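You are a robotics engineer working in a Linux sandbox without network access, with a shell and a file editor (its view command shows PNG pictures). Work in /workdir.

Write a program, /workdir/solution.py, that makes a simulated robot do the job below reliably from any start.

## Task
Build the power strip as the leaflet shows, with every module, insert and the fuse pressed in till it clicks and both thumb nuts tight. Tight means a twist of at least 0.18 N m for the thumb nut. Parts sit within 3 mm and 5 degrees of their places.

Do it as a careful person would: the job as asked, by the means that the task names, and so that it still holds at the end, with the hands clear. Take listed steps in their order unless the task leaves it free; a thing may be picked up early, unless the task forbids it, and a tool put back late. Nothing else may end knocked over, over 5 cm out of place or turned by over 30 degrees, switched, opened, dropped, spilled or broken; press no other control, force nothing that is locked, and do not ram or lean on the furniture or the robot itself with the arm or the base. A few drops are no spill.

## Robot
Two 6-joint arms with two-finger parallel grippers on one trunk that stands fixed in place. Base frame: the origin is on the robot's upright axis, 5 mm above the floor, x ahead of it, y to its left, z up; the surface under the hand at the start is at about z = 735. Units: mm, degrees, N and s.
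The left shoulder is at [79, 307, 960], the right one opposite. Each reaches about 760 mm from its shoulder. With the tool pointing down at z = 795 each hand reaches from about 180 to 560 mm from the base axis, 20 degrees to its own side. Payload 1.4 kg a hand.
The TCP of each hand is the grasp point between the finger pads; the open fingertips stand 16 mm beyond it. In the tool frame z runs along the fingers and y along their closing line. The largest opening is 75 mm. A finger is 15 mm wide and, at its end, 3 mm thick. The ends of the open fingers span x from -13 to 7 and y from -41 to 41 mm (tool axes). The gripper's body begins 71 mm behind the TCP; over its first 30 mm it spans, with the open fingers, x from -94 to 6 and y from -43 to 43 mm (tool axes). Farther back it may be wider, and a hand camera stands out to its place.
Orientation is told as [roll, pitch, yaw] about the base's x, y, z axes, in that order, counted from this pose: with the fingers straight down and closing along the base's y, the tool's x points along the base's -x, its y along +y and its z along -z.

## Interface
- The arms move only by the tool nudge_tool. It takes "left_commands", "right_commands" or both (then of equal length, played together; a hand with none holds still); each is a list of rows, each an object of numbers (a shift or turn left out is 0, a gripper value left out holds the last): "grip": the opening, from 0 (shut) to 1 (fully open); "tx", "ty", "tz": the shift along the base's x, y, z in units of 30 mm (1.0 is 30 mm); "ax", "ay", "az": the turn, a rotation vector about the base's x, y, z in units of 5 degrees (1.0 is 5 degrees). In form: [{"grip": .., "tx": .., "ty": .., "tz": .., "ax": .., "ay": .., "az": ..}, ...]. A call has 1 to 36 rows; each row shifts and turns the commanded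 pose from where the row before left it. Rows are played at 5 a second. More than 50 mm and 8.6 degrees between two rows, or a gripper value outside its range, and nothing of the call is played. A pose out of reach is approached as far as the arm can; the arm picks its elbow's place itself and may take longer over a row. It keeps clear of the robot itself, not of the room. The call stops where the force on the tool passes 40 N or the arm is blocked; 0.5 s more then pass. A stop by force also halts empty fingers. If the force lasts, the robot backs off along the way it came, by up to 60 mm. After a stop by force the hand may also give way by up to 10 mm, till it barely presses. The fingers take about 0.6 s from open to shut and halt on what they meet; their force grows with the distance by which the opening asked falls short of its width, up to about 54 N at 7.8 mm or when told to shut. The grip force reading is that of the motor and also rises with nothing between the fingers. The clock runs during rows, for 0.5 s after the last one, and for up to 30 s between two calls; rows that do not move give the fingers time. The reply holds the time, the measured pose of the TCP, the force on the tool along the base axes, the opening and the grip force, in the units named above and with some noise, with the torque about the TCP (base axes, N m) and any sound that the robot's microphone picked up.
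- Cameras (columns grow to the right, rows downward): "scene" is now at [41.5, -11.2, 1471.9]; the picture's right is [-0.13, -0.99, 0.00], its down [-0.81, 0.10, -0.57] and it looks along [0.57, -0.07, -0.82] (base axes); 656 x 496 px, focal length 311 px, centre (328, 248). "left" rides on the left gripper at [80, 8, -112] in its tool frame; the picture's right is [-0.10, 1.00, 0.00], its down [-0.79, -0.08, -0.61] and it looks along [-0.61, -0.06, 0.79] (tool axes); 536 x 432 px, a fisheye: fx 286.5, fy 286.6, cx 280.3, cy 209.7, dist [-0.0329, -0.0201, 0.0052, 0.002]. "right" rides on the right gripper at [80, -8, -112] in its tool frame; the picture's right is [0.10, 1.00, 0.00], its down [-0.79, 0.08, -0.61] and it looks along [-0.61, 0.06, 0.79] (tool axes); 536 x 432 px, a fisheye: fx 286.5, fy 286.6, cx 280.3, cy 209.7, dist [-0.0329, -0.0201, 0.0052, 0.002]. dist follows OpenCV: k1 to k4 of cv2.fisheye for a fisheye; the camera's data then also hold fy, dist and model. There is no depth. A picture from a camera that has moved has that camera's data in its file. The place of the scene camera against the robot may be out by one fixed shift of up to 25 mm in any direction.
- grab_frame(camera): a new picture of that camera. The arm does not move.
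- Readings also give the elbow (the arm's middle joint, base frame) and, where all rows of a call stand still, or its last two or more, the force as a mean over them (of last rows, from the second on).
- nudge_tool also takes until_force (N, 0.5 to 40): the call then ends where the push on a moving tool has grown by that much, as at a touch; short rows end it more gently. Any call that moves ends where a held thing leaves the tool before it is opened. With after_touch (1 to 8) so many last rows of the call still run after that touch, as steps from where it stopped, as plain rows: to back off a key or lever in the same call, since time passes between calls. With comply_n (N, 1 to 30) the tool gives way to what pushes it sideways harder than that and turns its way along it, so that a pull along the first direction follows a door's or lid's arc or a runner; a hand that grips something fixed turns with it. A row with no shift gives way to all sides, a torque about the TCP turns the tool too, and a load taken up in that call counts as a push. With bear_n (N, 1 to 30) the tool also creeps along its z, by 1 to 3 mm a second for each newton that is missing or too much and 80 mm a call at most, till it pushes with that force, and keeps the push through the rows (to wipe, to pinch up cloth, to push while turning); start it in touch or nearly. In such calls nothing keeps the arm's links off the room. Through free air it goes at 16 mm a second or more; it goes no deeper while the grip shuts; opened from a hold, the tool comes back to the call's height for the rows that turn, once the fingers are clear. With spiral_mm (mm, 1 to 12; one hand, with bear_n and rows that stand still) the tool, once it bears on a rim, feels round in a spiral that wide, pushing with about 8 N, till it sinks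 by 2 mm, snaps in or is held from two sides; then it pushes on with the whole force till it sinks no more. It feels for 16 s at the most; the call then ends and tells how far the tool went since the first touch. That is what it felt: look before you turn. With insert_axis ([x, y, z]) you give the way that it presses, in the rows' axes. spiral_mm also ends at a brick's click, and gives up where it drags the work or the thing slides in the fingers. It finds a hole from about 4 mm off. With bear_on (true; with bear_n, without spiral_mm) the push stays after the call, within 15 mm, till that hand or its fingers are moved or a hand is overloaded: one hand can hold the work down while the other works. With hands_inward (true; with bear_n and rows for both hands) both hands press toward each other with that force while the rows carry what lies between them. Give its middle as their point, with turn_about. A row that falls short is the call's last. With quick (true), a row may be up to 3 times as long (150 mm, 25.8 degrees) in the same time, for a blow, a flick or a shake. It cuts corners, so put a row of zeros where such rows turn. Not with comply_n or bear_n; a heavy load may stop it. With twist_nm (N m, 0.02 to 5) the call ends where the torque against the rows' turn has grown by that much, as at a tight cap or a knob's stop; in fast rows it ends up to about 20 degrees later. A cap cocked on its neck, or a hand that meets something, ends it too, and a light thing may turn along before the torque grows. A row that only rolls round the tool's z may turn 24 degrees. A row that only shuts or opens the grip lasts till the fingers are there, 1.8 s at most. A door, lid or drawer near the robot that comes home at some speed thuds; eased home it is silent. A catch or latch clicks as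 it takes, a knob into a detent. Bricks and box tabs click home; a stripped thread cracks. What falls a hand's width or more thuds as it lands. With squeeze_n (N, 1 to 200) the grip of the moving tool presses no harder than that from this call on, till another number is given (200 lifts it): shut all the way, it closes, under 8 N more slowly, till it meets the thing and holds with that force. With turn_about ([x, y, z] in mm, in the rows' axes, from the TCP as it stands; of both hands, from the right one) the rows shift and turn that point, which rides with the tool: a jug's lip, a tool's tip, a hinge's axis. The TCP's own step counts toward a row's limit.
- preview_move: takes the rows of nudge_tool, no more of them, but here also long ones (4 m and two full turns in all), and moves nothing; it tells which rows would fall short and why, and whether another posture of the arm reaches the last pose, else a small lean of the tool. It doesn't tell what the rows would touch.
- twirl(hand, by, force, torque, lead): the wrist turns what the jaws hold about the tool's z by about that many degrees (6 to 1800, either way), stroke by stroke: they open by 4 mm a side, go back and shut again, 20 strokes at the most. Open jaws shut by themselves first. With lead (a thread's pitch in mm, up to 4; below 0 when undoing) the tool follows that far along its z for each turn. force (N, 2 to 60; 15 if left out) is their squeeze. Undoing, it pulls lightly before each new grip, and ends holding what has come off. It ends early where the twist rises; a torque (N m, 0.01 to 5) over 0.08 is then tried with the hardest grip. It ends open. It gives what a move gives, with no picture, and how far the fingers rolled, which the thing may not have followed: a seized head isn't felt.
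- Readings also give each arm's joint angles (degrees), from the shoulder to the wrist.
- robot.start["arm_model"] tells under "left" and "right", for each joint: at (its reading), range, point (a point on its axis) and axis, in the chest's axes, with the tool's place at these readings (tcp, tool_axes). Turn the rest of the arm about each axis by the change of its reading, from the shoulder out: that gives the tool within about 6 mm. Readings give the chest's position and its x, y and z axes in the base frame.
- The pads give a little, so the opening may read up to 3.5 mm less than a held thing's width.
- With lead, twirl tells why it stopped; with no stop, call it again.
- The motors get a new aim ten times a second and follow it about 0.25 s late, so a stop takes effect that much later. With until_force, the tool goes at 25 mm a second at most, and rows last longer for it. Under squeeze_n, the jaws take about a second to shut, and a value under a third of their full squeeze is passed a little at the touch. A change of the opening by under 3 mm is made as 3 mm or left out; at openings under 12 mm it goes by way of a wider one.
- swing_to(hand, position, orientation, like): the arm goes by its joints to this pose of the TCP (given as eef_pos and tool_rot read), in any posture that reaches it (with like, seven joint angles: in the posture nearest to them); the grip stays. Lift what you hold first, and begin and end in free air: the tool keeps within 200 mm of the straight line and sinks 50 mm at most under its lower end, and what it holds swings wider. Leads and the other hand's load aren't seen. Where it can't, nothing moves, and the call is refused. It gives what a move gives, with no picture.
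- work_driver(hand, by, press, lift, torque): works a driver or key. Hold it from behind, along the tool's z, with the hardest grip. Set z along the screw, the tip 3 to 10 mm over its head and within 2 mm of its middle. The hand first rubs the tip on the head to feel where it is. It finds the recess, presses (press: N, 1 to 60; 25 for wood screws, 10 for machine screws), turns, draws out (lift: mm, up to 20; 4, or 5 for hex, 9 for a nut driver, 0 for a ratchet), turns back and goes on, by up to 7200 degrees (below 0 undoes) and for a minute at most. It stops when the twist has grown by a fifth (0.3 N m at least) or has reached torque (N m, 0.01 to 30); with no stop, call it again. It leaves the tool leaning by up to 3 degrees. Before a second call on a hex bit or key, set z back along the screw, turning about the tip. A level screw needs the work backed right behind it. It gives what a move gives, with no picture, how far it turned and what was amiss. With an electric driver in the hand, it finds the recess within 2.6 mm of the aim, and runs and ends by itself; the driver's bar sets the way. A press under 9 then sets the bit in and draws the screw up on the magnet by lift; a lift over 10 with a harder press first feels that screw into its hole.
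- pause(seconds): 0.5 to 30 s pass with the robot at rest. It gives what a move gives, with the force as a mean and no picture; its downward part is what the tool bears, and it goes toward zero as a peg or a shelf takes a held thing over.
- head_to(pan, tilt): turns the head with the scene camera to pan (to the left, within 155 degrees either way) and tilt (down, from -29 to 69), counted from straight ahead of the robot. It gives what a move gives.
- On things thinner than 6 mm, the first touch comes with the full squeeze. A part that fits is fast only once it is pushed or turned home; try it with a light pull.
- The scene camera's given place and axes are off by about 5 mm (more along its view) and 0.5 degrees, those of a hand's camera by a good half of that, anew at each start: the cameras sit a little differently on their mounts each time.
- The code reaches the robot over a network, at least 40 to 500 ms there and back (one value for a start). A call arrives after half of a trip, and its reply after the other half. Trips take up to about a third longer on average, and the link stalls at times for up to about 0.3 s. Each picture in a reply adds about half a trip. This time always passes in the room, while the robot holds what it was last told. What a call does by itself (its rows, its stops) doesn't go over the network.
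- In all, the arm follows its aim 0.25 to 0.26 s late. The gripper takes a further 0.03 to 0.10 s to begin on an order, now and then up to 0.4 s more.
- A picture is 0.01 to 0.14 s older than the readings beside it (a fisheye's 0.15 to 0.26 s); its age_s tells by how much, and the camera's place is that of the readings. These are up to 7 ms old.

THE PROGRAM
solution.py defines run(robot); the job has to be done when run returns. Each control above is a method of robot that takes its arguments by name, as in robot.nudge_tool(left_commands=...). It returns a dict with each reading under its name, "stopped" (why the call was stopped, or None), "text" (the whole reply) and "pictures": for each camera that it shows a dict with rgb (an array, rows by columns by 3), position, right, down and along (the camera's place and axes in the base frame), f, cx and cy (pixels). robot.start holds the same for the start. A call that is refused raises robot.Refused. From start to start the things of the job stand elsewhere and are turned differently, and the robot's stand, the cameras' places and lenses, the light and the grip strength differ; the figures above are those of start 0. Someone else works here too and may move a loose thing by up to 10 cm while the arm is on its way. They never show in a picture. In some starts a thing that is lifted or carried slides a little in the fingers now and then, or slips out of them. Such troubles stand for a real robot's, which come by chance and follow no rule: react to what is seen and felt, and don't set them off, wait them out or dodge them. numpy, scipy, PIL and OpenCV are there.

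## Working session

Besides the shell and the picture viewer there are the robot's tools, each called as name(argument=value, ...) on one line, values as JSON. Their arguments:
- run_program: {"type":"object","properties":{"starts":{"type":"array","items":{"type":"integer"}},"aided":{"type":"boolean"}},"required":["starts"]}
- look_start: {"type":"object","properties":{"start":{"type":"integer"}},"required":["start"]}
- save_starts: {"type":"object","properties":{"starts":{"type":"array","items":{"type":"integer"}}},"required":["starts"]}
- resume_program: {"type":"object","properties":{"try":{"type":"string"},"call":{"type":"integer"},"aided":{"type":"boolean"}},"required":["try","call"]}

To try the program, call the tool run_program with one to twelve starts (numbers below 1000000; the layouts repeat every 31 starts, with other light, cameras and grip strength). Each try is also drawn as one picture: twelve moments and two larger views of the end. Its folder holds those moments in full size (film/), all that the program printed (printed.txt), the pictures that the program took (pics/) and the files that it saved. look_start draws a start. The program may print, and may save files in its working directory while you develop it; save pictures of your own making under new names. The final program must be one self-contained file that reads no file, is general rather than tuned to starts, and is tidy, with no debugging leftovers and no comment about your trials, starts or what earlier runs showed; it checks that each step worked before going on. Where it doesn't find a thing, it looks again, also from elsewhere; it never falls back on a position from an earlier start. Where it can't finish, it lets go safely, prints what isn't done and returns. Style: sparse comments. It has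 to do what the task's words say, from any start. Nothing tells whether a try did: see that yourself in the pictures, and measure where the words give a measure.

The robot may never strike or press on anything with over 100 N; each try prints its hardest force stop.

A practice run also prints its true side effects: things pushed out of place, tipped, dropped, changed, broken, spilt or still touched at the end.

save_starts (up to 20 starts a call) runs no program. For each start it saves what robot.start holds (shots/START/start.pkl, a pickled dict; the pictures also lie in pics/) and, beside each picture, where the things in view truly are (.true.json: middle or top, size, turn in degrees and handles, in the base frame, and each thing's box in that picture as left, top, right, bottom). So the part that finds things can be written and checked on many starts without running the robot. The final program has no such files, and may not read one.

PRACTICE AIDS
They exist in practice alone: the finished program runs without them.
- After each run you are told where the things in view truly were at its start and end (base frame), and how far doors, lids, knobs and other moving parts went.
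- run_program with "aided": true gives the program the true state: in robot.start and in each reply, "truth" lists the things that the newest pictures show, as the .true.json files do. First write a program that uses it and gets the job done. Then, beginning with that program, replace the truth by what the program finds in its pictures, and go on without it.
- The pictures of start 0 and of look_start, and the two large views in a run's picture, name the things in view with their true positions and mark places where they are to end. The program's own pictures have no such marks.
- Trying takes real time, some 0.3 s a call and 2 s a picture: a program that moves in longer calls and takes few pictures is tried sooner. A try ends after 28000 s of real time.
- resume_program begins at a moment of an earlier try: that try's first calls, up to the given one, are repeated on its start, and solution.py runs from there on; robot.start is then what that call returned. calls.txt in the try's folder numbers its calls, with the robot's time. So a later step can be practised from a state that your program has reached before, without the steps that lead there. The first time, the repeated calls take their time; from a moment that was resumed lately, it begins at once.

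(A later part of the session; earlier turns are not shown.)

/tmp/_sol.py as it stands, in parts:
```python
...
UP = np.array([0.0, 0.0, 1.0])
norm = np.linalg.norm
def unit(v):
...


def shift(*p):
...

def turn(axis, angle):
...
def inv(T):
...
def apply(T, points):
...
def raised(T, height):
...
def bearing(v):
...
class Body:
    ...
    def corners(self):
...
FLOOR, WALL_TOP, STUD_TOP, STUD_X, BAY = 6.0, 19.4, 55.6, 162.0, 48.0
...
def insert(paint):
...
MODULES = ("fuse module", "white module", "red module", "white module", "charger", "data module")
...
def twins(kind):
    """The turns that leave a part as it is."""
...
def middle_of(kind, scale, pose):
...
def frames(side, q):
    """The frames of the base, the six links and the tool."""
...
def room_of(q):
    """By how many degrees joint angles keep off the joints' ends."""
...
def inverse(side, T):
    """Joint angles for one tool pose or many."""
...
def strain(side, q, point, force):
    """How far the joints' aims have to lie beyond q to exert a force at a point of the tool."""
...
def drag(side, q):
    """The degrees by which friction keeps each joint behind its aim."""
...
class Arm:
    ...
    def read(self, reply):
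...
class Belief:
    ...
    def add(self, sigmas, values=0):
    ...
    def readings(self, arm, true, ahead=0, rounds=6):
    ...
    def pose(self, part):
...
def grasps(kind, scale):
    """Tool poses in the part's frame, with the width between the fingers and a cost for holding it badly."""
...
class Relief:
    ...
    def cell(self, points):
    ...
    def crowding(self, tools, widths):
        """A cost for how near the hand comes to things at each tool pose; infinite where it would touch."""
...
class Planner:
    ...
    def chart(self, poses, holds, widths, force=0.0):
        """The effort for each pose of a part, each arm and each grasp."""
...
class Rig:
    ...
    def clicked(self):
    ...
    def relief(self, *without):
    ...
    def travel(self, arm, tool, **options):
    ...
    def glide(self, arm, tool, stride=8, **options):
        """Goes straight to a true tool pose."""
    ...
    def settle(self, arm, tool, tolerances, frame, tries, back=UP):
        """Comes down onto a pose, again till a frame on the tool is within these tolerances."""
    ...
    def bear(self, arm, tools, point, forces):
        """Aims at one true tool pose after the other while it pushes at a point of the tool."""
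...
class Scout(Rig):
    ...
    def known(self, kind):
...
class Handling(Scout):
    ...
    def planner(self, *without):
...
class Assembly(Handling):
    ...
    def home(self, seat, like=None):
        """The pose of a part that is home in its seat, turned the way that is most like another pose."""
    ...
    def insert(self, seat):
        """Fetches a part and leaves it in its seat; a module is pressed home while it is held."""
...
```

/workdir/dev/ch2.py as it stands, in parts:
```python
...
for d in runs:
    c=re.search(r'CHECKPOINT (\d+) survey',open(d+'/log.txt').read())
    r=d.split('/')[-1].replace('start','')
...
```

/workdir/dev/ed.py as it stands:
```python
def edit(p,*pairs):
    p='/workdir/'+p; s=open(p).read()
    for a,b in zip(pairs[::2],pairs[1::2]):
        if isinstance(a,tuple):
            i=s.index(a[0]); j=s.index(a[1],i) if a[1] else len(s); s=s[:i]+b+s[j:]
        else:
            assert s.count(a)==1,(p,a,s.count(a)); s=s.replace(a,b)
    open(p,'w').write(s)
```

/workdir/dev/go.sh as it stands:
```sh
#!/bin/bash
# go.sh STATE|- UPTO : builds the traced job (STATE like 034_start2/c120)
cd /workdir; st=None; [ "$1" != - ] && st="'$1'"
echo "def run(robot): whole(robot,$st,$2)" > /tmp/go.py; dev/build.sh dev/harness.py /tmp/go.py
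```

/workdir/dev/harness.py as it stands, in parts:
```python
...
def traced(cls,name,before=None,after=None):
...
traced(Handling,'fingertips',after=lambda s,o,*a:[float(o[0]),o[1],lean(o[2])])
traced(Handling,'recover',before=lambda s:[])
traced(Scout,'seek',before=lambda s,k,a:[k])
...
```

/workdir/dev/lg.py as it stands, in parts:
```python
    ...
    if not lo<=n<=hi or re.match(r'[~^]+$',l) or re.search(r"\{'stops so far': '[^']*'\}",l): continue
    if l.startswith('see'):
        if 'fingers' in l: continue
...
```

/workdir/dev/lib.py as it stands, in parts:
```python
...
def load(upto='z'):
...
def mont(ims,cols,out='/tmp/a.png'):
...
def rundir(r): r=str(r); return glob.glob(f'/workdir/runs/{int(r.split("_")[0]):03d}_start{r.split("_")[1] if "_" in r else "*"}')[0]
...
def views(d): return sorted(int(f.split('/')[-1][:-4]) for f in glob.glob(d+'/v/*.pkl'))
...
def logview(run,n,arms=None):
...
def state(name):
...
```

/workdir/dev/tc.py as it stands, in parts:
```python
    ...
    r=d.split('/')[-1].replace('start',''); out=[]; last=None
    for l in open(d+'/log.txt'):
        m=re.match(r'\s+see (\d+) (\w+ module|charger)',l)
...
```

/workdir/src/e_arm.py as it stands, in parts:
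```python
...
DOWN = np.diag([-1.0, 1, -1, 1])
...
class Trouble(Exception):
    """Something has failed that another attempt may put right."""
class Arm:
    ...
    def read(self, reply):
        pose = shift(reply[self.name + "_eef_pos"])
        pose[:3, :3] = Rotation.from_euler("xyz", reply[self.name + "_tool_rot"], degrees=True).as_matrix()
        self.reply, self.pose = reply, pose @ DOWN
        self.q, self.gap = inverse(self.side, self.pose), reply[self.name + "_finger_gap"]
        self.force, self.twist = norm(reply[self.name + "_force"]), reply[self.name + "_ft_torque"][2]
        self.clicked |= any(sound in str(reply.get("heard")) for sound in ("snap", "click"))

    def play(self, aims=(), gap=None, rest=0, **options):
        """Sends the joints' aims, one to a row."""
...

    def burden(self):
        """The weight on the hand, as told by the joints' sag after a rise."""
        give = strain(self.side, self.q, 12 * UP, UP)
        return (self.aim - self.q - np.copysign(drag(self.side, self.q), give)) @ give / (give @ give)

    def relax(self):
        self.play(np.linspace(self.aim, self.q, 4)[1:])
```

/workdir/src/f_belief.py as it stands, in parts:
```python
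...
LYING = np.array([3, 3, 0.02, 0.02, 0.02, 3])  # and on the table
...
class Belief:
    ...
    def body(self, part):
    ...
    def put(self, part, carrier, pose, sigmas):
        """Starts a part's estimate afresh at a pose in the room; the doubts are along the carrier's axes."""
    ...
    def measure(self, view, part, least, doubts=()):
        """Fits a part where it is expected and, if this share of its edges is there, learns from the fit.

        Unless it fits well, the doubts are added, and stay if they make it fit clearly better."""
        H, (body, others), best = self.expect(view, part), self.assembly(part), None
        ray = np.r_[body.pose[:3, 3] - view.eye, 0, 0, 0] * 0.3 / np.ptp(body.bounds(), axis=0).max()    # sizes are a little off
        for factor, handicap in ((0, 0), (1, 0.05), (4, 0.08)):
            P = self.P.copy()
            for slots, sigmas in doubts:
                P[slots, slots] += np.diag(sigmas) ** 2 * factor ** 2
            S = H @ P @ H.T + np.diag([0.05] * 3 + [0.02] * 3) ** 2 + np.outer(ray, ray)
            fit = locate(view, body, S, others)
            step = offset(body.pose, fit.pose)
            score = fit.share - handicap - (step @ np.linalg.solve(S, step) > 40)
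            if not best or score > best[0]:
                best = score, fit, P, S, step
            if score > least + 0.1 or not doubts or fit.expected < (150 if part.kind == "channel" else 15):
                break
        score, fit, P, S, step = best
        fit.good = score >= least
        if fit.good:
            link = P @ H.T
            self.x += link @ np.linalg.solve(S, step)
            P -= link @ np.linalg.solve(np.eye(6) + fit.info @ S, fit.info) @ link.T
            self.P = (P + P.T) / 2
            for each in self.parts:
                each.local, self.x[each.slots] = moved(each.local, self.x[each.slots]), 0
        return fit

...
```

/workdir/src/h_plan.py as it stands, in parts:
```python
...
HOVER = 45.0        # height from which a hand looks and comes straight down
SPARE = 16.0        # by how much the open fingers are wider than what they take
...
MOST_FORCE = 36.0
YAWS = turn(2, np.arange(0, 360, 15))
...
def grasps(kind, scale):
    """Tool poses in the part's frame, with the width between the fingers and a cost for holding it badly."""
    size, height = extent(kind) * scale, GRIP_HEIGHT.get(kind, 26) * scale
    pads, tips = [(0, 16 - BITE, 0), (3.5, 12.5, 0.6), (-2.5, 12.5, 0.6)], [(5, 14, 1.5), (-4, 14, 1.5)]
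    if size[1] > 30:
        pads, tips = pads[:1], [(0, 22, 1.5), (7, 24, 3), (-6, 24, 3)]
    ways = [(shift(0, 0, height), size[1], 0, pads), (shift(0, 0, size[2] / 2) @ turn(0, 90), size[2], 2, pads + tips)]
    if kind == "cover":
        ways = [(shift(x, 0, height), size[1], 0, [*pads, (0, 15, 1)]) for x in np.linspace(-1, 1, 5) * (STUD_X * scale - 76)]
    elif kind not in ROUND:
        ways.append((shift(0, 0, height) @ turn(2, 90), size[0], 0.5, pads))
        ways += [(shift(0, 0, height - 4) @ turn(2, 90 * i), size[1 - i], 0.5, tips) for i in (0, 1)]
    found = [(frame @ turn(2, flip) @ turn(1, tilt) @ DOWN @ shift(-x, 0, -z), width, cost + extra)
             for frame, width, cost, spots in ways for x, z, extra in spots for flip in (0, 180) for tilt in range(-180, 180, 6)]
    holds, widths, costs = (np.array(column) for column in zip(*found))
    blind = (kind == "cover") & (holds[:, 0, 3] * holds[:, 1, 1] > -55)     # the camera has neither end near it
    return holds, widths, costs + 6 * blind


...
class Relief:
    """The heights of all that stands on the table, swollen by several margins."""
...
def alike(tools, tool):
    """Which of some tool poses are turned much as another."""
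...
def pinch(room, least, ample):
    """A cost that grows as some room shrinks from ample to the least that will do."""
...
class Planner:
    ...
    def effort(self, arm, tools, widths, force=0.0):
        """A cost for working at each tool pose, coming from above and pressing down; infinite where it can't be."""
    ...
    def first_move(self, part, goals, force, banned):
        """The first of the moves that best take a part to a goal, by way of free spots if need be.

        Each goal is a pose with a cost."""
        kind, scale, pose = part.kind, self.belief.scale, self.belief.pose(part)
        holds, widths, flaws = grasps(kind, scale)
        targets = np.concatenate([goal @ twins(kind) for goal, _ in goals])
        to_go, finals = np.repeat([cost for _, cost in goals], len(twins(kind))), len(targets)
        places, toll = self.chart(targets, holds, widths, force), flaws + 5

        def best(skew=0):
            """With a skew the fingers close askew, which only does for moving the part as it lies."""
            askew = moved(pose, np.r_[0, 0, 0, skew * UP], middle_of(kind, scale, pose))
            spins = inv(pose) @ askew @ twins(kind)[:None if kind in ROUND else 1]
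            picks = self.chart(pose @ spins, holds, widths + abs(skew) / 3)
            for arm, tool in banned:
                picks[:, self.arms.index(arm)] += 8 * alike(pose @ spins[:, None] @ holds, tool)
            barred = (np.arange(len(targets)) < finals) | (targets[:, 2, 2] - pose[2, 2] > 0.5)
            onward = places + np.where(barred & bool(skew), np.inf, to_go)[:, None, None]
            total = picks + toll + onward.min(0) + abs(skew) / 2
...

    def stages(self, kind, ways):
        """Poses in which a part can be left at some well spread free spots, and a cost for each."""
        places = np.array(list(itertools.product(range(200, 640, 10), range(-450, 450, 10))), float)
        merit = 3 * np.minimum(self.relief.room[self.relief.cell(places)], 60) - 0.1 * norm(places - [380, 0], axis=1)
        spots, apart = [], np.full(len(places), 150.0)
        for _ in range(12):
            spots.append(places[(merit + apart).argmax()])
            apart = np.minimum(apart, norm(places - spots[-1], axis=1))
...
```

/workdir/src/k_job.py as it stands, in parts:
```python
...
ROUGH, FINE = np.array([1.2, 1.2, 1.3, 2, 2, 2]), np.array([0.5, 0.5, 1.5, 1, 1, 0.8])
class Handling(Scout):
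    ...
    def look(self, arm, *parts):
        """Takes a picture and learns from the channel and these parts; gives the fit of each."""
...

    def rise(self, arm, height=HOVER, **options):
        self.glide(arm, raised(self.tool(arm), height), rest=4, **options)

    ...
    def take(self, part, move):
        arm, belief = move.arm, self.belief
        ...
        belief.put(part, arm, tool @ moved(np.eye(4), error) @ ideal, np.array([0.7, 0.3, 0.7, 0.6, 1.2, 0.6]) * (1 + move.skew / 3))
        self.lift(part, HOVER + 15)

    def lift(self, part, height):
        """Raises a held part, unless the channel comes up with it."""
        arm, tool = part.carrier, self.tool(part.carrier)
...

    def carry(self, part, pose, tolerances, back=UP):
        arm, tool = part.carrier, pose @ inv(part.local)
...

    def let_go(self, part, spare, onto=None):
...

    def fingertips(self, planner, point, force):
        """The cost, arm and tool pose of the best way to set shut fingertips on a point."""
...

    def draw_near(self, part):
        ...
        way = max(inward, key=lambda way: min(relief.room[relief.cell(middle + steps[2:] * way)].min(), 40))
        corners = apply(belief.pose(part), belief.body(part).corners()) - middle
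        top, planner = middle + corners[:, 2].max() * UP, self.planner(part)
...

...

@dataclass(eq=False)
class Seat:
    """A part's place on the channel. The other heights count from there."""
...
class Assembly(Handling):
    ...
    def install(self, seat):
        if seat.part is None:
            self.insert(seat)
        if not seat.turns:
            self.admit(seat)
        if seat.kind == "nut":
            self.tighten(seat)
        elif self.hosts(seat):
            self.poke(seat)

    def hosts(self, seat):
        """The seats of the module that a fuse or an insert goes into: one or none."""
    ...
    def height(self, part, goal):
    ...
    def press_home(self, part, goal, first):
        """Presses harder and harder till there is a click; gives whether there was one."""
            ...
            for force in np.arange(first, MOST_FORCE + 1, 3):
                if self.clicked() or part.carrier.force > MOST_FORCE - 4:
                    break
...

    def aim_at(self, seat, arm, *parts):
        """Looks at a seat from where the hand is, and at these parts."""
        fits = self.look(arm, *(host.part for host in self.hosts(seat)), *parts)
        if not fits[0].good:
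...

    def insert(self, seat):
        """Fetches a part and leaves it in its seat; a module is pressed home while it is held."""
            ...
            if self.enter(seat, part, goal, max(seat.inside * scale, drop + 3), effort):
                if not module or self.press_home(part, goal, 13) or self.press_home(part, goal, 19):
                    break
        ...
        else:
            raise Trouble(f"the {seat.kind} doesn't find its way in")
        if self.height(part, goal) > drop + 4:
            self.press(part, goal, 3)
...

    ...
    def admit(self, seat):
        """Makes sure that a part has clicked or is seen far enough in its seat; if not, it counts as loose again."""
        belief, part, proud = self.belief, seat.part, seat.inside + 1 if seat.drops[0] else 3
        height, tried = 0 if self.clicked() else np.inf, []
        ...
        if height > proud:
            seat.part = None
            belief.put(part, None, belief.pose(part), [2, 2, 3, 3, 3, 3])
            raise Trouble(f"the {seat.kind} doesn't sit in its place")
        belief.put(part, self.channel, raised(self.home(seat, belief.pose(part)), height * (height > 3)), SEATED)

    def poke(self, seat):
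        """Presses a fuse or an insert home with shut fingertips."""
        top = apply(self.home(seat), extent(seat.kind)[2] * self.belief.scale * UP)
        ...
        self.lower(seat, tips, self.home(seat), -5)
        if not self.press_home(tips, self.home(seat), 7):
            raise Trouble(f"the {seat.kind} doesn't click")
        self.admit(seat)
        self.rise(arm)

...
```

```bash
cd /workdir; export OMP_NUM_THREADS=1; cat > dev/w96.py <<'E'
import sys; sys.path.insert(0,'/workdir/dev')
from lib import *
job=state(sys.argv[1]); B=job.belief; seat=[s for s in job.seats if not s.done][0]; part=[p for p in job.known(seat.kind) if not p.carrier][0]
C=B.pose(job.channel); print(seat.kind,B.scale,C[:3,3],bearing(C[:3,0]),job.home(seat)[:3,3],B.pose(part)[:3,3])
for p in B.parts:
    if not p.carrier: print(p.kind,np.round(apply(inv(C),B.pose(p)[:3,3])),round(bearing((inv(C)@B.pose(p))[:3,0])),end='; ')
pl=job.planner(part); holds,w,fl=grasps(seat.kind,B.scale); T=job.home(seat)@twins(seat.kind)
for F in (0,28): c=pl.chart(T,holds,w,F); print('\nF',F,c.min((0,2)),(c<np.inf).sum((0,2)))
tools=T[0]@holds[:120]; ok=tools[:,2,2]<-.42
for arm in job.arms:
    q=inverse(arm.side,tools); rd=B.readings(arm,q,rounds=2); cr=pl.relief.crowding(tools,w[:120])
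    for i in np.flatnonzero(ok&(room_of(q)>-3)): print(arm.name,i,np.round(q[i]),np.round(rd[i]),cr[i])
m=pl.relief.maps[150:520,100:800,0]; im=np.clip((m-B.table+100)*1.5,0,255).astype('uint8')[::-1,::-1]
v,_=logview(sys.argv[1].split('/')[0],views(rundir(sys.argv[1].split('/')[0]))[0]); mont([np.dstack([im]*3),v.rgb.astype('uint8')],2)
E
python dev/w96.py 45_96/310
```

```text
data module 1.0436176104098054 [595.5   89.14 743.54] -80.78288119129564 [615.56 -34.48 749.8 ] [514.98 341.32 743.55]
channel [0. 0. 0.] 0; leaflet [ 28. 101.   0.] -8; cover [ -14. -145.   -0.] 168; end block [-177. -209.   -0.] 134; nut [ -18. -229.   -0.] 87; nut [317. -78.   0.] 81; data module [-262.  -39.   -0.] 92; blue insert [-417.   97.    8.] 17; yellow insert [-435. -183.    8.] 17; fuse [ 128. -223.    6.] -70; end block [406.  77.   0.] 112; 
F 0 [inf inf] [0 0]

F 28 [inf inf] [0 0]
left 20 [-21.  78.  39.  22.  49.  41.] [-20.  81.  33.  27.  49.  39.] inf
```

View /tmp/a.png

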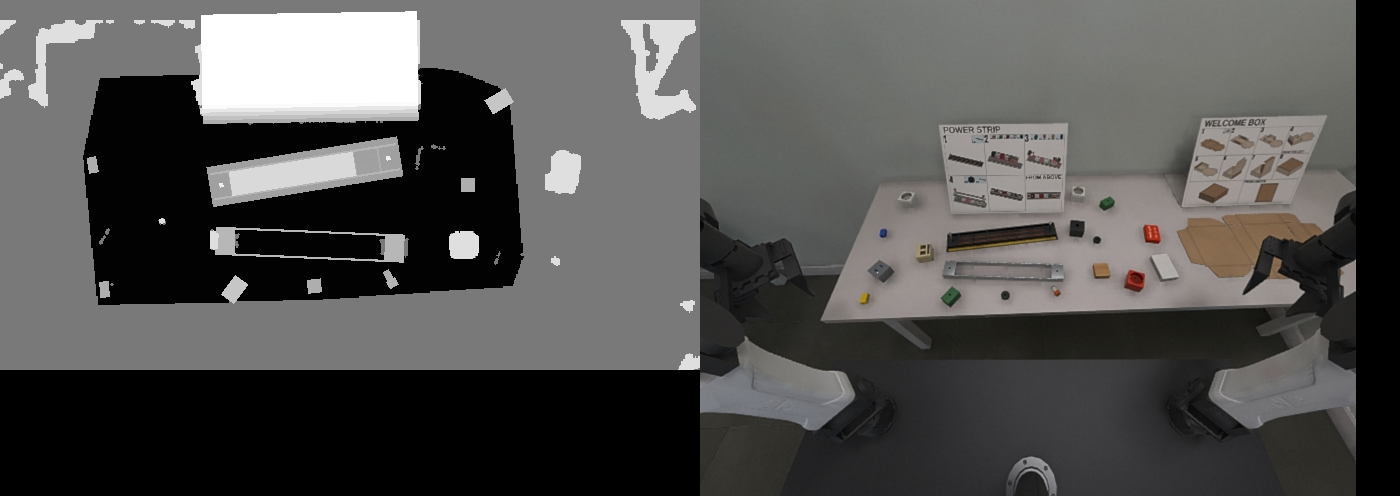

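```bash
cd /workdir; export OMP_NUM_THREADS=1; cat src/i_rig.py | sed -n 1,109p; sed -n 125,150p src/i_rig.py
```

```text
# ---------------------------------------------------------------- moving and looking

RUN_UP = np.array([0.3, 0.5, 0.6, 0.7, 0.45, 0.45])    # degrees that each joint has to slide to arrive exactly
SIGHT = unit([-0.3, 0, 1])  # where a hand's camera sees best, in the tool frame


class Rig:
    """Moves the hands and what they hold to true poses, and keeps the belief up to date."""

    def __init__(self, robot):
        self.robot, self.arms = robot, [Arm(robot, name) for name in ("left", "right")]
        self.belief, self.channel = Belief(robot.start, self.arms), Part("channel")
        self.ground, self.parked = np.full(GRID.shape[:2], Relief.CLUTTER, np.float32), set()
        self.traces = {}        # where a lost part of each kind was last
        self.fallen = set()     # the kinds of which a part has slipped from the fingers
        self.banned = []        # the grasps already tried in this step

    def tool(self, arm):
        return self.belief.tool(arm)[0]

    def clicked(self):
        return any(arm.clicked for arm in self.arms)

    def load(self, arm):
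        return next((part for part in self.belief.parts if part.carrier is arm), None)

    def relief(self, *without):
        lumps = []
        for part in self.belief.parts:
            body = self.belief.body(part)
            if part.kind == "leaflet":
                lumps += [apply(body.pose, [(x, y + up, z) for x in (-215, 215) for up, z in ((0, 5), (40, -40))])
                          for y in range(0, 320, 15)]
            elif part not in without and part.carrier not in self.arms:
                lumps += [apply(body.pose, solid.corners * body.scale) for solid in body.solids]
        return Relief(self.belief.table, self.ground, lumps)

    def bulk(self, arm, gap=OPEN):
        """Points on a hand and its load, in the tool frame."""
        points, load = HAND[:, :3] + np.outer(HAND[:, 3], [0, gap / 2, 0]), self.load(arm)
        if load:
            lattice = [np.linspace(lo, hi, 2 + int((hi - lo) / 25)) for lo, hi in zip(*self.belief.body(load).bounds())]
            points = np.r_[points, apply(load.local, list(itertools.product(*lattice)))]
        return points

    def park(self, arm):
        if arm not in self.parked:
            self.cross(arm, inverse(arm.side, shift(250, 480 * arm.side, 980) @ turn(2, 40 * arm.side) @ DOWN))
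            arm.reset_aim()
            self.parked.add(arm)

    def travel(self, arm, tool, **options):
        self.park(self.arms[arm is self.arms[0]])
        self.parked.discard(arm)
        arm.bias = 0
        self.cross(arm, self.belief.joints(arm, tool), **options)

    def cross(self, arm, goal, **options):
        """Takes the joints to a goal in three legs: up, across and down, as high as it takes to clear everything."""
        relief, bulk = self.relief(), self.bulk(arm, max(arm.gap, options.get("gap", 0)))

        def stations(q):
            rises = [inverse(arm.side, raised(frames(arm.side, q)[-1], height)) for height in (0, 30, 60, 100, 150)]
            lifts = [q + lift * np.array([0, -1, fold, 0, 0, 0]) for lift in (8, 16, 26, 40) for fold in (0, 0.6)]
            return np.clip(rises + lifts, LOWEST, HIGHEST)

        def rows(a, b):
            return np.abs((b - a) / [5, 5, 5, 7, 7, 7]).max()

        def danger(a, b, wanted):
            path = np.linspace(a, b, 2 + int(2 * rows(a, b)))
            tools = frames(arm.side, path + self.belief.error(arm, path)[0])[-1]
            lack = np.clip(wanted - relief.clearance(tools, bulk), 0, wanted + 25) / 10
            return (lack ** 3).mean() * rows(a, b)

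        start, goal = arm.q, np.clip(goal, LOWEST, HIGHEST)
        ups, downs = ([(rows(end, q) + danger(end, q, 0), q) for q in stations(end)] for end in (start, goal))
        best = np.inf, None
        for cost, a, b in sorted(((up + down + rows(a, b), a, b) for up, a in ups for down, b in downs), key=lambda way: way[0]):
            if cost < best[0]:
                best = min(best, (cost + danger(a, b, 20), (start, a, b, goal)), key=lambda way: way[0])
        legs = [np.linspace(a, b, 1 + int(rows(a, b) + 0.99))[:-1] for a, b in zip(best[1], best[1][1:])]
        arm.follow(np.concatenate([[start], np.concatenate(legs)[1:], [goal]]), **options)

    def glide(self, arm, tool, stride=8, **options):
        """Goes straight to a true tool pose."""
        here = self.tool(arm)
        arm.follow(np.array([self.belief.joints(arm, pose) for pose in (here, *line(here, tool, stride))]), **options)

    def run_up(self, arm, tools):
        """Aims that lead along true tool poses, after three that set all the joints sliding, which makes them exact."""
        first, next_ = (self.belief.joints(arm, tool) for tool in tools[:5:4])
        run, lag = np.copysign([RUN_UP, drag(arm.side, first)], next_ - first)
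        path = np.array([self.belief.joints(arm, tool, lag) for tool in tools]) + arm.bias
        return np.r_[path[0] + [-run - lag, -run - lag, lag - run], path + lag]

    def correct(self, arm, tool):
        """Learns to aim better from how the tool has missed a pose."""
        miss = self.belief.joints(arm, tool) - self.belief.joints(arm, self.tool(arm))
        arm.bias = arm.bias + miss * (0.35 if np.any(arm.bias) else 0.7)

    def settle(self, arm, tool, tolerances, frame, tries, back=UP):
        """Comes down onto a pose, again till a frame on the tool is within these tolerances."""
        for _ in range(tries):
            if (np.abs(offset(self.tool(arm) @ frame, tool @ frame)) < tolerances).all():
                break
            arm.play(self.run_up(arm, shift(np.outer(range(16, -1, -4), back)) @ tool))
            self.correct(arm, tool)

        return view

    def viewpoint(self, arm, points, distance, tried=(), directions=(-UP,)):
        """A tool pose that views some points along one of these directions, unlike those already tried; and its cost."""
        tools = np.array([turn(2, yaw) @ turn(1, tilt) @ turn(0, roll) @ DOWN for yaw in range(-180, 180, 15)
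                          for tilt in range(-60, 41, 10) for roll in (-20, 0, 20)])
        middle = np.mean(points, axis=0)
        tools = shift(middle) @ tools @ shift(-self.belief.mounts[arm][:3, 3] - distance * SIGHT)
        q, rays = inverse(arm.side, tools), (points - middle) @ tools[:, :3, :3] + distance * SIGHT
        hidden = (np.abs(rays[..., :2] / rays[..., 2:] + [0.28, 0]) > [0.3, 0.75]).any(-1).mean(1)
        cost = 8 * (1 - (tools[:, :3, :3] @ SIGHT @ np.transpose(directions)).max(1)) + 3 * hidden
        cost += (np.abs(q - arm.q).max(1) + np.abs(q[:, 4:]).sum(1)) / 300
        cost += pinch(np.minimum(room_of(q), room_of(self.belief.readings(arm, q))), 1, 6)
        cost += pinch(q[:, 2], 0, 90) + pinch(self.relief().clearance(tools, self.bulk(arm)), 5, 30)
        for other in tried:
            cost += 2 * np.exp(np.einsum("iab,ab->i", tools[:, :3, :3], other[:3, :3]) - 3) ** 3
        return tools[cost.argmin()], cost.min()
```

```bash
cd /workdir; export OMP_NUM_THREADS=1; cat > dev/cm.py <<'E'
import sys,re; sys.path.insert(0,'/workdir/dev')
from lib import *
seen=set()
for d in sorted(glob.glob('/workdir/runs/045_*'))+sorted(glob.glob('/workdir/runs/04[04]_*')):
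    r=d.split('/')[-1].replace('start',''); L=int(r.split('_')[1])%31
    if L in seen: continue
    seen.add(L); job=state(r+'/'+re.search(r'CHECKPOINT (\d+) survey',open(d+'/log.txt').read())[1]); B=job.belief; C=B.pose(job.channel); pl=job.planner(job.channel)
    holds,w,_=grasps('charger',B.scale); way=-np.sign(C[0,1])*C[:3,1]; out=[]
    for pull in (0,40,80):
        bays=shift(pull*way)@C@shift(np.outer([-162,-120,-72,-24,24,72,120,162],[1,0,0])*B.scale+FLOOR*UP)
        c=pl.chart(bays,holds[:120],w[:120],28).min((1,2)); out.append(' '.join('%.0f'%x for x in c))
        if c.max()<2.5: break
    room=[[pl.relief.room[pl.relief.cell(apply(C,[x,0,0])+way*s)] for x in xs] for xs in (np.arange(-190,0,4),np.arange(0,190,4)) for s in range(40,200,4)]
    free=(np.array([min(x) for x in room]).reshape(2,-1)>0).argmin(1)*4
    print(L,np.round(C[:2,3]),round(bearing(C[:3,0])),'free',free,*out,sep=' | ')
E
python dev/cm.py | sort -n
```

```text
0 | [518. -61.] | 81 | free | [60 48] | 0 0 0 1 1 1 1 1
1 | [498. 118.] | -73 | free | [36 68] | 0 0 0 0 0 1 2 3 | 1 0 0 0 0 0 1 1
2 | [442. -63.] | -92 | free | [32 32] | 0 0 0 0 0 0 0 0
3 | [592.  92.] | -82 | free | [44 76] | 1 1 1 2 4 8 10 inf | 0 0 1 2 3 4 6 8 | 1 1 1 1 1 2 1 1
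4 | [582. 137.] | -73 | free | [40 64] | 0 0 1 1 2 4 5 7 | 1 0 0 1 1 2 3 4 | 1 0 1 1 1 1 2 3
5 | [471.   8.] | -106 | free | [36 44] | 0 0 0 0 0 0 0 0
6 | [456.   7.] | -95 | free | [76 60] | 0 0 0 0 0 0 0 0
7 | [ 494. -136.] | -108 | free | [80 64] | 2 1 1 0 0 0 0 0
8 | [478. -60.] | -97 | free | [64 16] | 0 0 1 1 0 0 0 0
9 | [467.  38.] | -86 | free | [68 16] | 0 0 0 0 1 0 0 0
10 | [516.  15.] | -107 | free | [40 44] | 3 3 3 2 1 1 0 0 | 0 1 0 0 1 0 0 0
11 | [526.  65.] | -93 | free | [ 8 40] | 0 0 0 0 1 2 1 1
12 | [470. -85.] | -103 | free | [ 52 124] | 1 1 1 0 0 0 0 0
13 | [486.  45.] | -89 | free | [12 24] | 0 0 0 0 1 1 0 0
14 | [477. -45.] | -90 | free | [44 44] | 0 0 1 1 0 0 0 0
15 | [483.  44.] | -96 | free | [40 44] | 0 0 0 0 1 1 0 0
16 | [524. -50.] | -104 | free | [48 48] | 8 5 3 2 1 0 0 0 | 1 1 1 1 0 0 0 0
17 | [530. 266.] | -74 | free | [12 32] | 0 0 0 0 0 1 1 2
18 | [484. 115.] | -98 | free | [68 80] | 0 0 0 0 0 0 1 0
19 | [505.  73.] | -84 | free | [36 48] | 0 0 0 1 1 1 1 0
20 | [496. -52.] | 82 | free | [48 36] | 0 0 0 0 1 1 0 0
```

```bash
cd /workdir; export OMP_NUM_THREADS=1; cat > dev/bu.py <<'E'
import sys,re; sys.path.insert(0,'/workdir/dev')
from lib import *
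R=[]
for d in sorted(glob.glob('/workdir/runs/04[05]_*')):
    for n,side,fn,q0,q,aim,F,T,gap in pickle.load(open(d+'/moves.pkl','rb')):
        if fn=='glide' and frames(side,aim)[-1][2,3]-frames(side,q0)[-1][2,3]>22:
            g=strain(side,q,12*UP,UP); e=aim-q-np.copysign(drag(side,q),g)
            R.append((e@g/(g@g),e[1]/g[1],e[1:3]@g[1:3]/(g[1:3]@g[1:3]),-F[2],d[-12:].split('/')[-1],n))
A=np.array([r[:4] for r in R]); print(len(A)); print(np.percentile(A,[1,50,90,98],axis=0))
for r in sorted(R,key=lambda r:-r[2])[:22]: print(np.round(r[:4],1),*r[4:])
E
python dev/bu.py
```

```text
1353
[[-2.96 -4.52 -3.32 -0.3 ]
 [-0.14  0.95  0.92  1.2 ]
 [ 0.96  2.21  1.72  2.1 ]
 [ 2.08  3.53  3.17  3.4 ]]
[8.9 8.9 7.9 8.8] 040_start75 753
[7.  9.1 7.5 8.5] 045_start100 295
[4.7 6.9 6.7 7.2] 045_start100 261
[3.5 8.4 6.5 6.9] 045_start100 292
[2.5 5.7 6.4 6.3] 045_start100 259
[3.5 6.6 6.4 6.9] 045_start100 260
[3.2 8.  6.  7.6] 045_start100 291
[6.5 4.1 5.4 8.5] 040_start75 758
[1.  5.8 5.  5.8] 040_start76 222
[2.4 3.5 4.8 5.9] 045_start99 91
[1.8 3.9 4.8 5.2] 045_start99 96
[4.5 4.7 4.5 2.6] 040_start74 520
[2.2 1.2 4.2 4.5] 040_start79 743
[1.8 0.1 4.  3.4] 040_start79 799
[1.4 3.6 3.8 3.1] 045_start95 501
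[2.3 1.8 3.8 2.7] 040_start79 533
[2.1 1.5 3.6 3.3] 040_start79 538
[ 1.2 -0.5  3.6  4.7] 040_start79 566
[2.1 1.6 3.6 3.1] 040_start79 561
[1.9 0.9 3.5 4.2] 040_start79 804
[2.2 1.9 3.4 4.6] 040_start79 704
[3.5 1.7 3.3 3.5] 040_start79 384
```

```bash
cd /workdir; export OMP_NUM_THREADS=1; python - <<'E'
import sys; sys.path.insert(0,'dev')
from ed import edit
edit('src/e_arm.py',('    def burden(self):','    def relax(self):'),'',
'''        self.force, self.twist = norm(reply[self.name + "_force"]), reply[self.name + "_ft_torque"][2]''',
'''        self.force, self.twist = np.array(reply[self.name + "_force"]), reply[self.name + "_ft_torque"][2]''')
edit('src/f_belief.py','''        for factor, handicap in ((0, 0), (1, 0.05), (4, 0.08)):''','''        plenty, fewest = (0.86, 150) if part.kind == "channel" else (least + 0.1, 15)
        for factor, handicap in ((0, 0), (1, 0.05), (4, 0.08)):''',
'''            if score > least + 0.1 or not doubts or fit.expected < (150 if part.kind == "channel" else 15):''',
'''            if score > plenty or not doubts or fit.expected < fewest:''')
edit('src/h_plan.py','GRIP_HEIGHT.get(kind, 26)','GRIP_HEIGHT.get(kind, 28.3)',
'''        places, toll = self.chart(targets, holds, widths, force), flaws + 5
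''','''        places, toll = self.chart(targets, holds, widths, force), flaws + 5
        if places.min() == np.inf:
            raise Trouble(f"no hand can bring the {kind} to its place")
''',
'''    def stages(self, kind, ways):''','''    def best_pull(self, channel):
        """Which stud to pull towards the robot, and how far, so that the bays come into easy reach where there is room."""
        scale, pulls = self.belief.scale, np.arange(0, 91, 10)
        holds, widths, flaws = grasps("charger", scale)
        bays = shift(np.outer(np.linspace(-STUD_X, STUD_X, 8), [scale, 0, 0]) + FLOOR * UP)
        sides = np.array([(x * scale, y * scale, 0) for x in range(-184, 185, 4) for y in (-38, 38)])
        options = []
        for stud in (-STUD_X * scale, STUD_X * scale):
            poses = [swung(channel, stud, pull) for pull in pulls]
            efforts = [self.chart(pose @ bays, holds[flaws == 0], widths[flaws == 0], MOST_FORCE - 8).min((1, 2)) for pose in poses]
            room = np.array([self.relief.room[self.relief.cell(apply(pose, sides))] for pose in poses])
            crowding = np.minimum(pinch(np.minimum.accumulate(room), 5, 28), 15)
            costs = np.clip(efforts, 2, 50).sum(1) + 2 * (crowding - crowding[0]).max(1) + pulls / 50 + 2 * (pulls > 0)
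            options.append((costs.min(), stud, pulls[costs.argmin()]))
        return min(options)[1:]

    def stages(self, kind, ways):''',
'''@dataclass
class Move:''','''def swung(channel, stud, pull):
    """The channel's pose when the stud at this x has been pulled so far towards the robot, about the other stud."""
    spin = np.degrees(pull / 2 / stud) * -np.sign(channel[0, 1])
    return channel @ shift(-stud, 0, 0) @ turn(2, spin) @ shift(stud, 0, 0)


@dataclass
class Move:''')
edit('src/k_job.py',
'''        self.lift(part, HOVER + 15)
''','''        if not self.lift(part, HOVER + 15):
            self.let_go(part, 7)
            raise Trouble(f"the {part.kind} is stuck in the channel")
''',
('''        """Raises a held part, unless''','''    def carry('''),'''        """Raises a held part, unless the channel comes up with it; gives whether it has come free."""
        arm, tool = part.carrier, self.tool(part.carrier)
        if (np.abs(inv(self.belief.pose(self.channel)) @ self.belief.pose(part))[:2, 3] < [190, 10]).all():
            self.rise(arm, 25)
            if arm.force[2] < -5.5 or arm.force[2] < -3 and not self.look(arm)[0].good:
                self.glide(arm, tool)
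                return False
        self.glide(arm, raised(tool, height), rest=4)
        return True

''',
('''    def fingertips(''','''        corners = apply(belief.pose(part), belief.body(part).corners()) - middle'''),'''    def easiest(self, planner, tools, width, force, extra):
        """The cost, arm and tool pose of the best of some tool poses."""
        costs = np.array([planner.effort(arm, tools, width, force) for arm in self.arms]) + extra
        for arm, tool in self.banned:
            costs[self.arms.index(arm)] += 2 * alike(tools, tool)
        return costs.min(), self.arms[costs.min(1).argmin()], tools[costs.min(0).argmin()]

    def fingertips(self, planner, point, force):
        """The best way to set shut fingertips on a point."""
        leans = [turn(1, tilt) @ DOWN @ turn(2, roll) for tilt in range(0, 76, 8) for roll in (0, 90, 180, 270)]
        tools = (shift(point) @ YAWS[:, None] @ leans).reshape(-1, 4, 4)
        lowest = np.clip(-40 * tools[:, 2, :2], [-6, -2.5], [7, 2.5])
        tools = tools @ shift(-np.c_[lowest, np.full(len(tools), 16)])
        return self.easiest(planner, tools, -SPARE, force, 4 * (1 + tools[:, 2, 2]))

    def draw_channel(self):
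        """Pulls the channel nearer by a stud if its bays lie at the edge of reach; gives whether it has."""
        belief, channel = self.belief, self.channel
        riders = [part for part in belief.parts if part.carrier is channel]
        stud, pull = self.planner(channel, *riders).best_pull(belief.pose(channel))
        holds = (shift(stud, 0, 34) @ YAWS[:, None] @ turn(1, range(-64, 65, 8)) @ DOWN @ shift(0, 0, -9)).reshape(-1, 4, 4)
        cost, arm, tool = self.easiest(self.planner(), belief.pose(channel) @ holds, 16, 0, 0)
        if not pull or cost == np.inf:
            return False
        hold = inv(belief.pose(channel)) @ tool
        self.banned.append((arm, tool))
        self.travel(arm, raised(tool, HOVER), gap=32, rest=4)
        self.face_channel(arm)
        start = belief.pose(channel)
        self.glide(arm, raised(start @ hold, 20))
        self.settle(arm, start @ hold, 2 * ROUGH, shift(0, 0, 12), 2)
        arm.play(gap=0, rest=4)
        if not 3 < arm.gap < 8:
            raise Trouble("the fingers missed the stud")
        tool, way = self.tool(arm), unit((swung(start, stud, pull) - start)[:3, 3])
        for lead in range(10, pull + 50, 10):
            self.bear(arm, [shift(lead * way) @ tool], 12 * UP, way)
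            come = (self.tool(arm) - tool)[:3, 3] @ way
            if come > pull - 5:
                break
        belief.put(channel, None, swung(start, stud, come), 2 * LYING)
        arm.relax()
        arm.play(gap=32, rest=3)
        self.rise(arm)
        self.face_channel(arm)
        return True

    def draw_near(self, part):
        """Slides a part that can't be grasped into easier reach, with shut fingertips over its far edge or on its top."""
        belief, relief = self.belief, self.relief(part)
        middle, steps = middle_of(part.kind, belief.scale, belief.pose(part)), np.arange(0, 81, 10)[:, None]

        def worth(way):
            cells, end = relief.cell(middle + steps[2:] * way * 1.3), middle + steps[-1] * way
            brink = relief.maps[cells][-1, 0] - belief.table
            return min(relief.room[cells].min(), 40) - np.hypot(end[0] - 400, abs(end[1]) - 220) / 2 - 50 * (Relief.VOID <= brink < 0)

        way = max(YAWS[:, :3, 0], key=worth)
''',
'''    def rise(self, arm''','''    def face_channel(self, arm, *parts):
        if not self.look(arm, *parts)[0].good:
            raise Trouble("the channel isn't where it should be")

    def rise(self, arm''',
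('''        fits = self.look(arm, *(host.part''','''    def insert('''),'''        self.face_channel(arm, *(host.part for host in self.hosts(seat)), *parts)

''',
'part.carrier.force > MOST','norm(part.carrier.force) > MOST',
'''        elif self.hosts(seat):
''','''        elif (seat.kind in MODULES or self.hosts(seat)) and not self.clicked():
''',
'''        if seat.part is None:
            self.insert(seat)''','''        if seat.part is None:
            if seat.kind in MODULES and self.draw_channel():
                self.draw_channel()
            self.insert(seat)''',
('''                if not module or self.press_home(part, goal, 13)''','''        else:
            raise Trouble(f"the {seat.kind} doesn't find'''),'''                if not module or self.press_home(part, goal, 13) or self.height(part, goal) < 2.5 or not self.lift(part, rim + 15):
                    break
                if effort:
                    raise Trouble(f"the {seat.kind} doesn't click")
''',
'''        if self.height(part, goal) > drop + 4:''','''        if not module and self.height(part, goal) > drop + 4:''',
'''        belief, part, proud = self.belief, seat.part, seat.inside + 1 if seat.drops[0] else 3''',
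'''        belief, part, proud = self.belief, seat.part, 3 if seat.kind in ("end block", "cover") else seat.inside + 1''',
'''            seat.part = None
            belief.put(part, None, belief.pose(part), [2, 2, 3, 3, 3, 3])
''','''            self.unseat(seat)
''',
'''    def poke(self, seat):
        """Presses a fuse or an insert home with shut fingertips."""''','''    def unseat(self, seat):
        self.belief.put(seat.part, None, self.belief.pose(seat.part), [2, 2, 3, 3, 3, 3])
        seat.part = None

    def poke(self, seat):
        """Presses a part home with shut fingertips. A module that doesn't click even so has to come out again."""''',
'''        if not self.press_home(tips, self.home(seat), 7):
''','''        if not self.press_home(tips, self.home(seat), 7):
            if seat.kind in MODULES:
                self.unseat(seat)
''')
E
cat > dev/cm.py <<'E'
import sys,re; sys.path.insert(0,'/workdir/dev')
from lib import *
seen=set()
for d in sorted(glob.glob('/workdir/runs/045_*'))+sorted(glob.glob('/workdir/runs/04[04]_*')):
    r=d.split('/')[-1].replace('start',''); L=int(r.split('_')[1])%31
    if L in seen or L not in (1,3,4,7,10,16,2): continue
    seen.add(L); job=state(r+'/'+re.search(r'CHECKPOINT (\d+) survey',open(d+'/log.txt').read())[1]); B=job.belief; C=B.pose(job.channel); t=time.time(); pl=job.planner(job.channel); out=[]
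    for k in range(3):
        s,p=pl.best_pull(C); out.append((round(s),int(p))); C=swung(C,s,p)
        if not p: break
    print(L,out,C[:2,3],round(bearing(C[:3,0])),'%.1fs'%(time.time()-t))
E
python dev/cm.py; python dev/lg.py 045_97 330 640 | cut -c1-900
```

```text
7 [(-149, 0)] [ 494.48 -135.65] -108 0.2s
10 [(-151, 10), (-151, 0)] [511.47  16.34] -105 0.5s
1 [(-155, 0)] [497.71 117.89] -73 0.2s
2 [(-175, 0)] [442.16 -62.87] -92 0.3s
3 [(170, 70), (-170, 0)] [557.29  90.73] -94 0.4s
4 [(152, 70), (-152, 0)] [547.22 130.2 ] -86 0.4s
16 [(-174, 20), (-174, 0)] [514.12 -47.95] -101 0.4s
 s2[-.4 -.4 -2.4] 333L[2.4 -3.3 45.9] F3[-1.3 1.2 34.8] F3[-.3 3.8 15.9] @339 end .53 51 BAD 339 gauge (0) inf @341 end .70 66 [-.1 .8 .1] 341 gauge (0) 10.7 @343 end .48 38 BAD 343 gauge (0) inf
TROUBLE 343 the end block doesn't sit in its place 343 recover
350 take end block right at [620 -8.7 755] w 28 lean 42 -> 42 [620 -8.7 765] final 22.4 s1[-1 .9 -1] !call 355 slow 6.2 rows 4
TROUBLE 355 the fingers missed the end block 355 recover
362 take end block left at [621 -9.2 754] w 42 lean 53.7 -> 54 [620 -8.6 765] final 29.9 @364 cha .71 177 [-3.3 -.1 .8] s2[.5 -.3 -.8] gap 40.9 [-1.6 -1.2 .1] s2[-.8 -1.2 1.2] @376 cha .74 146 [.7 -.1 1.7] 377L[0 .1 45.3] F3[1.4 1.4 19.9] @382 cha .52 184 BAD 382 gauge (0) -.3 382 admit (1) 0 [-8.5 -5.3 3.2] 0
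== 382 end block 921s
386 take fuse left at [494 -189 742] w 16.3 lean 51 -> -30 [546 243 766] final 9 s3[-.3 -.2 -1.6] gap 15.2 [-1.7 -1.1 .1] @398 cha .71 415 [.5 -.7 -.1] @398 fus .54 21 BAD s2[-.4 -1 -.3] @402 cha .73 451 403L[.4 -.3 16.9] F5[1.3 .1 12.8] F3[.7 .2 12.9] @409 cha .70 363 409 gauge (0) 10.2 409 admit (1) 10.2 [-5.3 -5.3 6] 1 409 fingertips (0) .4 left 8 414L[-.3 -3 13.3] F7[-1.2 2.1 7] F10[-1.1 1.8 4.9] F13[-1.3 -.1 2.4] *snap* F16[-1.8 .6 -1.1] 419 admit (0) 0 [-5.3 -5.3 1.9] 0
== 420 fuse 999s
422 take blue insert left at [354 349 744] w 15.5 lean 12 -> 12 [419 -.4 744] stage 29 s1[-.4 .2 .3] gap 14.7 [-.3 .4 -.1] s1[-1 .3 -.9]
437 take blue insert right at [419 0 744] w 15.5 lean 54 -> -36 [550 -100 737] stage 22 s1[-.8 .2 -.8] gap 14.7 [-.1 -.6 0] @448 cha .73 330 [-1.2 -.5 .2] s2[-2.9 .6 -.9] @456 cha .72 326
456 take blue insert right at [552 -99.3 737] w 13.6 lean 42 -> 42 [606 39.1 767] final 11.6 @458 cha .70 325 s1[-.6 -.9 -.2] gap 12.9 [-.9 0 -.2] @464 dat .35 47 BAD s2[0 -.2 -1.7] @468 cha .70 909 @468 dat .53 100 BAD 469L[1.1 -3 18.8] F5[5.2 -2.4 18.7] 473L[.4 -.1 17.3] F5[3.2 -.5 17.3] 477L[1.7 -3.6 17.4] F5[4.2 -3.9 17.5] 481L[1.8 -1.6 16.6] F5[3.3 -1.3 17] 485L[1.4 1.2 16.3] F5[-.5 -1.5 15.6] 489L[-.3 .5 15] F5[1.1 1.4 13.7] s2[-1 -1.2 .3] 497L[-.6 .1 9.1] 501 gauge (0) 2 501 admit (1) 0 [-7.2 -5.8 3.7] 0 501 fingertips (0) 1.5 left -24 509L[3.3 4.6 2] F7[2.1 4.2 1.3] F10[3.9 1.6 .3] F13[6 3 .3] *snap* F16[5.9 2.1 -.8] 514 admit (0) 0 [-7.2 -4.8 2.7] 0
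== 515 blue insert 1225s
517 take yellow insert left at [644 468 744] w 15.5 lean 54 -> -36 [380 330 737] stage 25.7 s1[-.4 -1 -.7] gap 14.7 [.8 .1 .2] s1[-1.6 .2 .2] @532 cha .74 166
532 take yellow insert left at [379 328 737] w 15.5 lean 48 -> 47.9 [611 18.8 767] final 14.5 s3[-.3 -1.4 -.7] gap 14.7 [0 -.9 .2] @542 cha .95 395 [-4.6 -.3 .9] s1[.2 .5 -.8] 546L[-.6 -.1 13.6] F5[-1.9 .2 4.4] 551 gauge (0) 1.9 551 admit (1) 0 [-6.9 -4.8 3.8] 0 551 fingertips (0) 2.5 right -32 559L[-1.3 5.5 2.4] F7[-2.8 4.9 2.4] F10[-3.1 4.9 1.9] *snap* F13[-4.7 5.8 1.6] 563 admit (0) 0 [-6.8 -4.8 2.8] 0
== 564 yellow insert 1329s
564 take cover left at [457 104 737] w 48.5 lean 12 -> 12 [578 136 756] final 7.6 @568 cha .71 618 [.6 0 -.5] @568 cov .81 251 [-.4 -3.1 2.4] s1[-.5 -.2 1.2] gap 47.6 [.1 1.2 -.2] s2[-1.6 -2.5 -2.8] 580L[.4 .3 5.7] F3[.7 1 -2.9] @585 cha .64 743 [.5 -.5 -.8] 585 gauge (0) -.6 585 admit (1) 0 [-6.1 -4.6 2.8] 0
== 585 cover 1381s
585 take nut left at [362 278 737] w 23.2 lean 0 -> 0 [536 281 781] final 5.5 s1[-.3 -.6 0] gap 22.1 [-.4 -.1 .2] s2[-.2 -1 1] 598L[-.1 -.3 5.8] 602 gauge (0) 6.9 602 admit (1) 6.9 [-4.5 -4.8 2.2] 0 602 stroke (0) left 225 8 s1[-.1 -1 -.3] t5 s1[-.1 -1 .5] t4 s1[-.1 .2 -.3] t5 s1[0 -.6 .1] t3 s1[-.3 1.3 0] t8 s1[-.4 -.5 .2] t6
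```

```bash
cd /workdir; export OMP_NUM_THREADS=1; python - <<'E'
import sys; sys.path.insert(0,'dev')
from ed import edit
edit('src/h_plan.py','np.clip(efforts, 2, 50)','np.clip(efforts, 1.5, 50)','pulls / 50 + 2 * (pulls > 0)','pulls / 50 + 4 * (pulls > 0)')
edit('dev/harness.py',"traced(Handling,'recover'","traced(Handling,'draw_channel',after=lambda s,o:[o,s.belief.pose(s.channel)[:2,3]] if o else [])\ntraced(Handling,'lift',after=lambda s,o,p,h:[] if o else ['STUCK'])\ntraced(Handling,'recover'")
edit('dev/lg.py',"    if l.startswith('see'):","    if re.search(r'(draw_channel|lift) \\(\\d+\\)$',l): continue\n    if l.startswith('see'):")
E
python dev/cm.py; dev/go.sh 045_start96/c79 1
```

```text
7 [(-149, 0)] [ 494.48 -135.65] -108 0.2s
10 [(-151, 10), (-151, 0)] [511.47  16.34] -105 0.5s
1 [(-155, 0)] [497.71 117.89] -73 0.2s
2 [(-175, 0)] [442.16 -62.87] -92 0.3s
3 [(170, 80), (-170, 0)] [552.31  91.18] -96 0.4s
4 [(152, 70), (-152, 0)] [547.22 130.2 ] -86 0.4s
16 [(-174, 20), (-174, 0)] [514.12 -47.95] -101 0.4s
```

resume_program(try="045_start96", call=79, aided=true)

```text
start 96: the program ran to its end; ended at 408 s after 79 calls; force stops 0; side effects: none; picture: runs/047_start96/film.png
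truly, at the start (base frame, mm): 
truly, at the end (base frame, mm):
```

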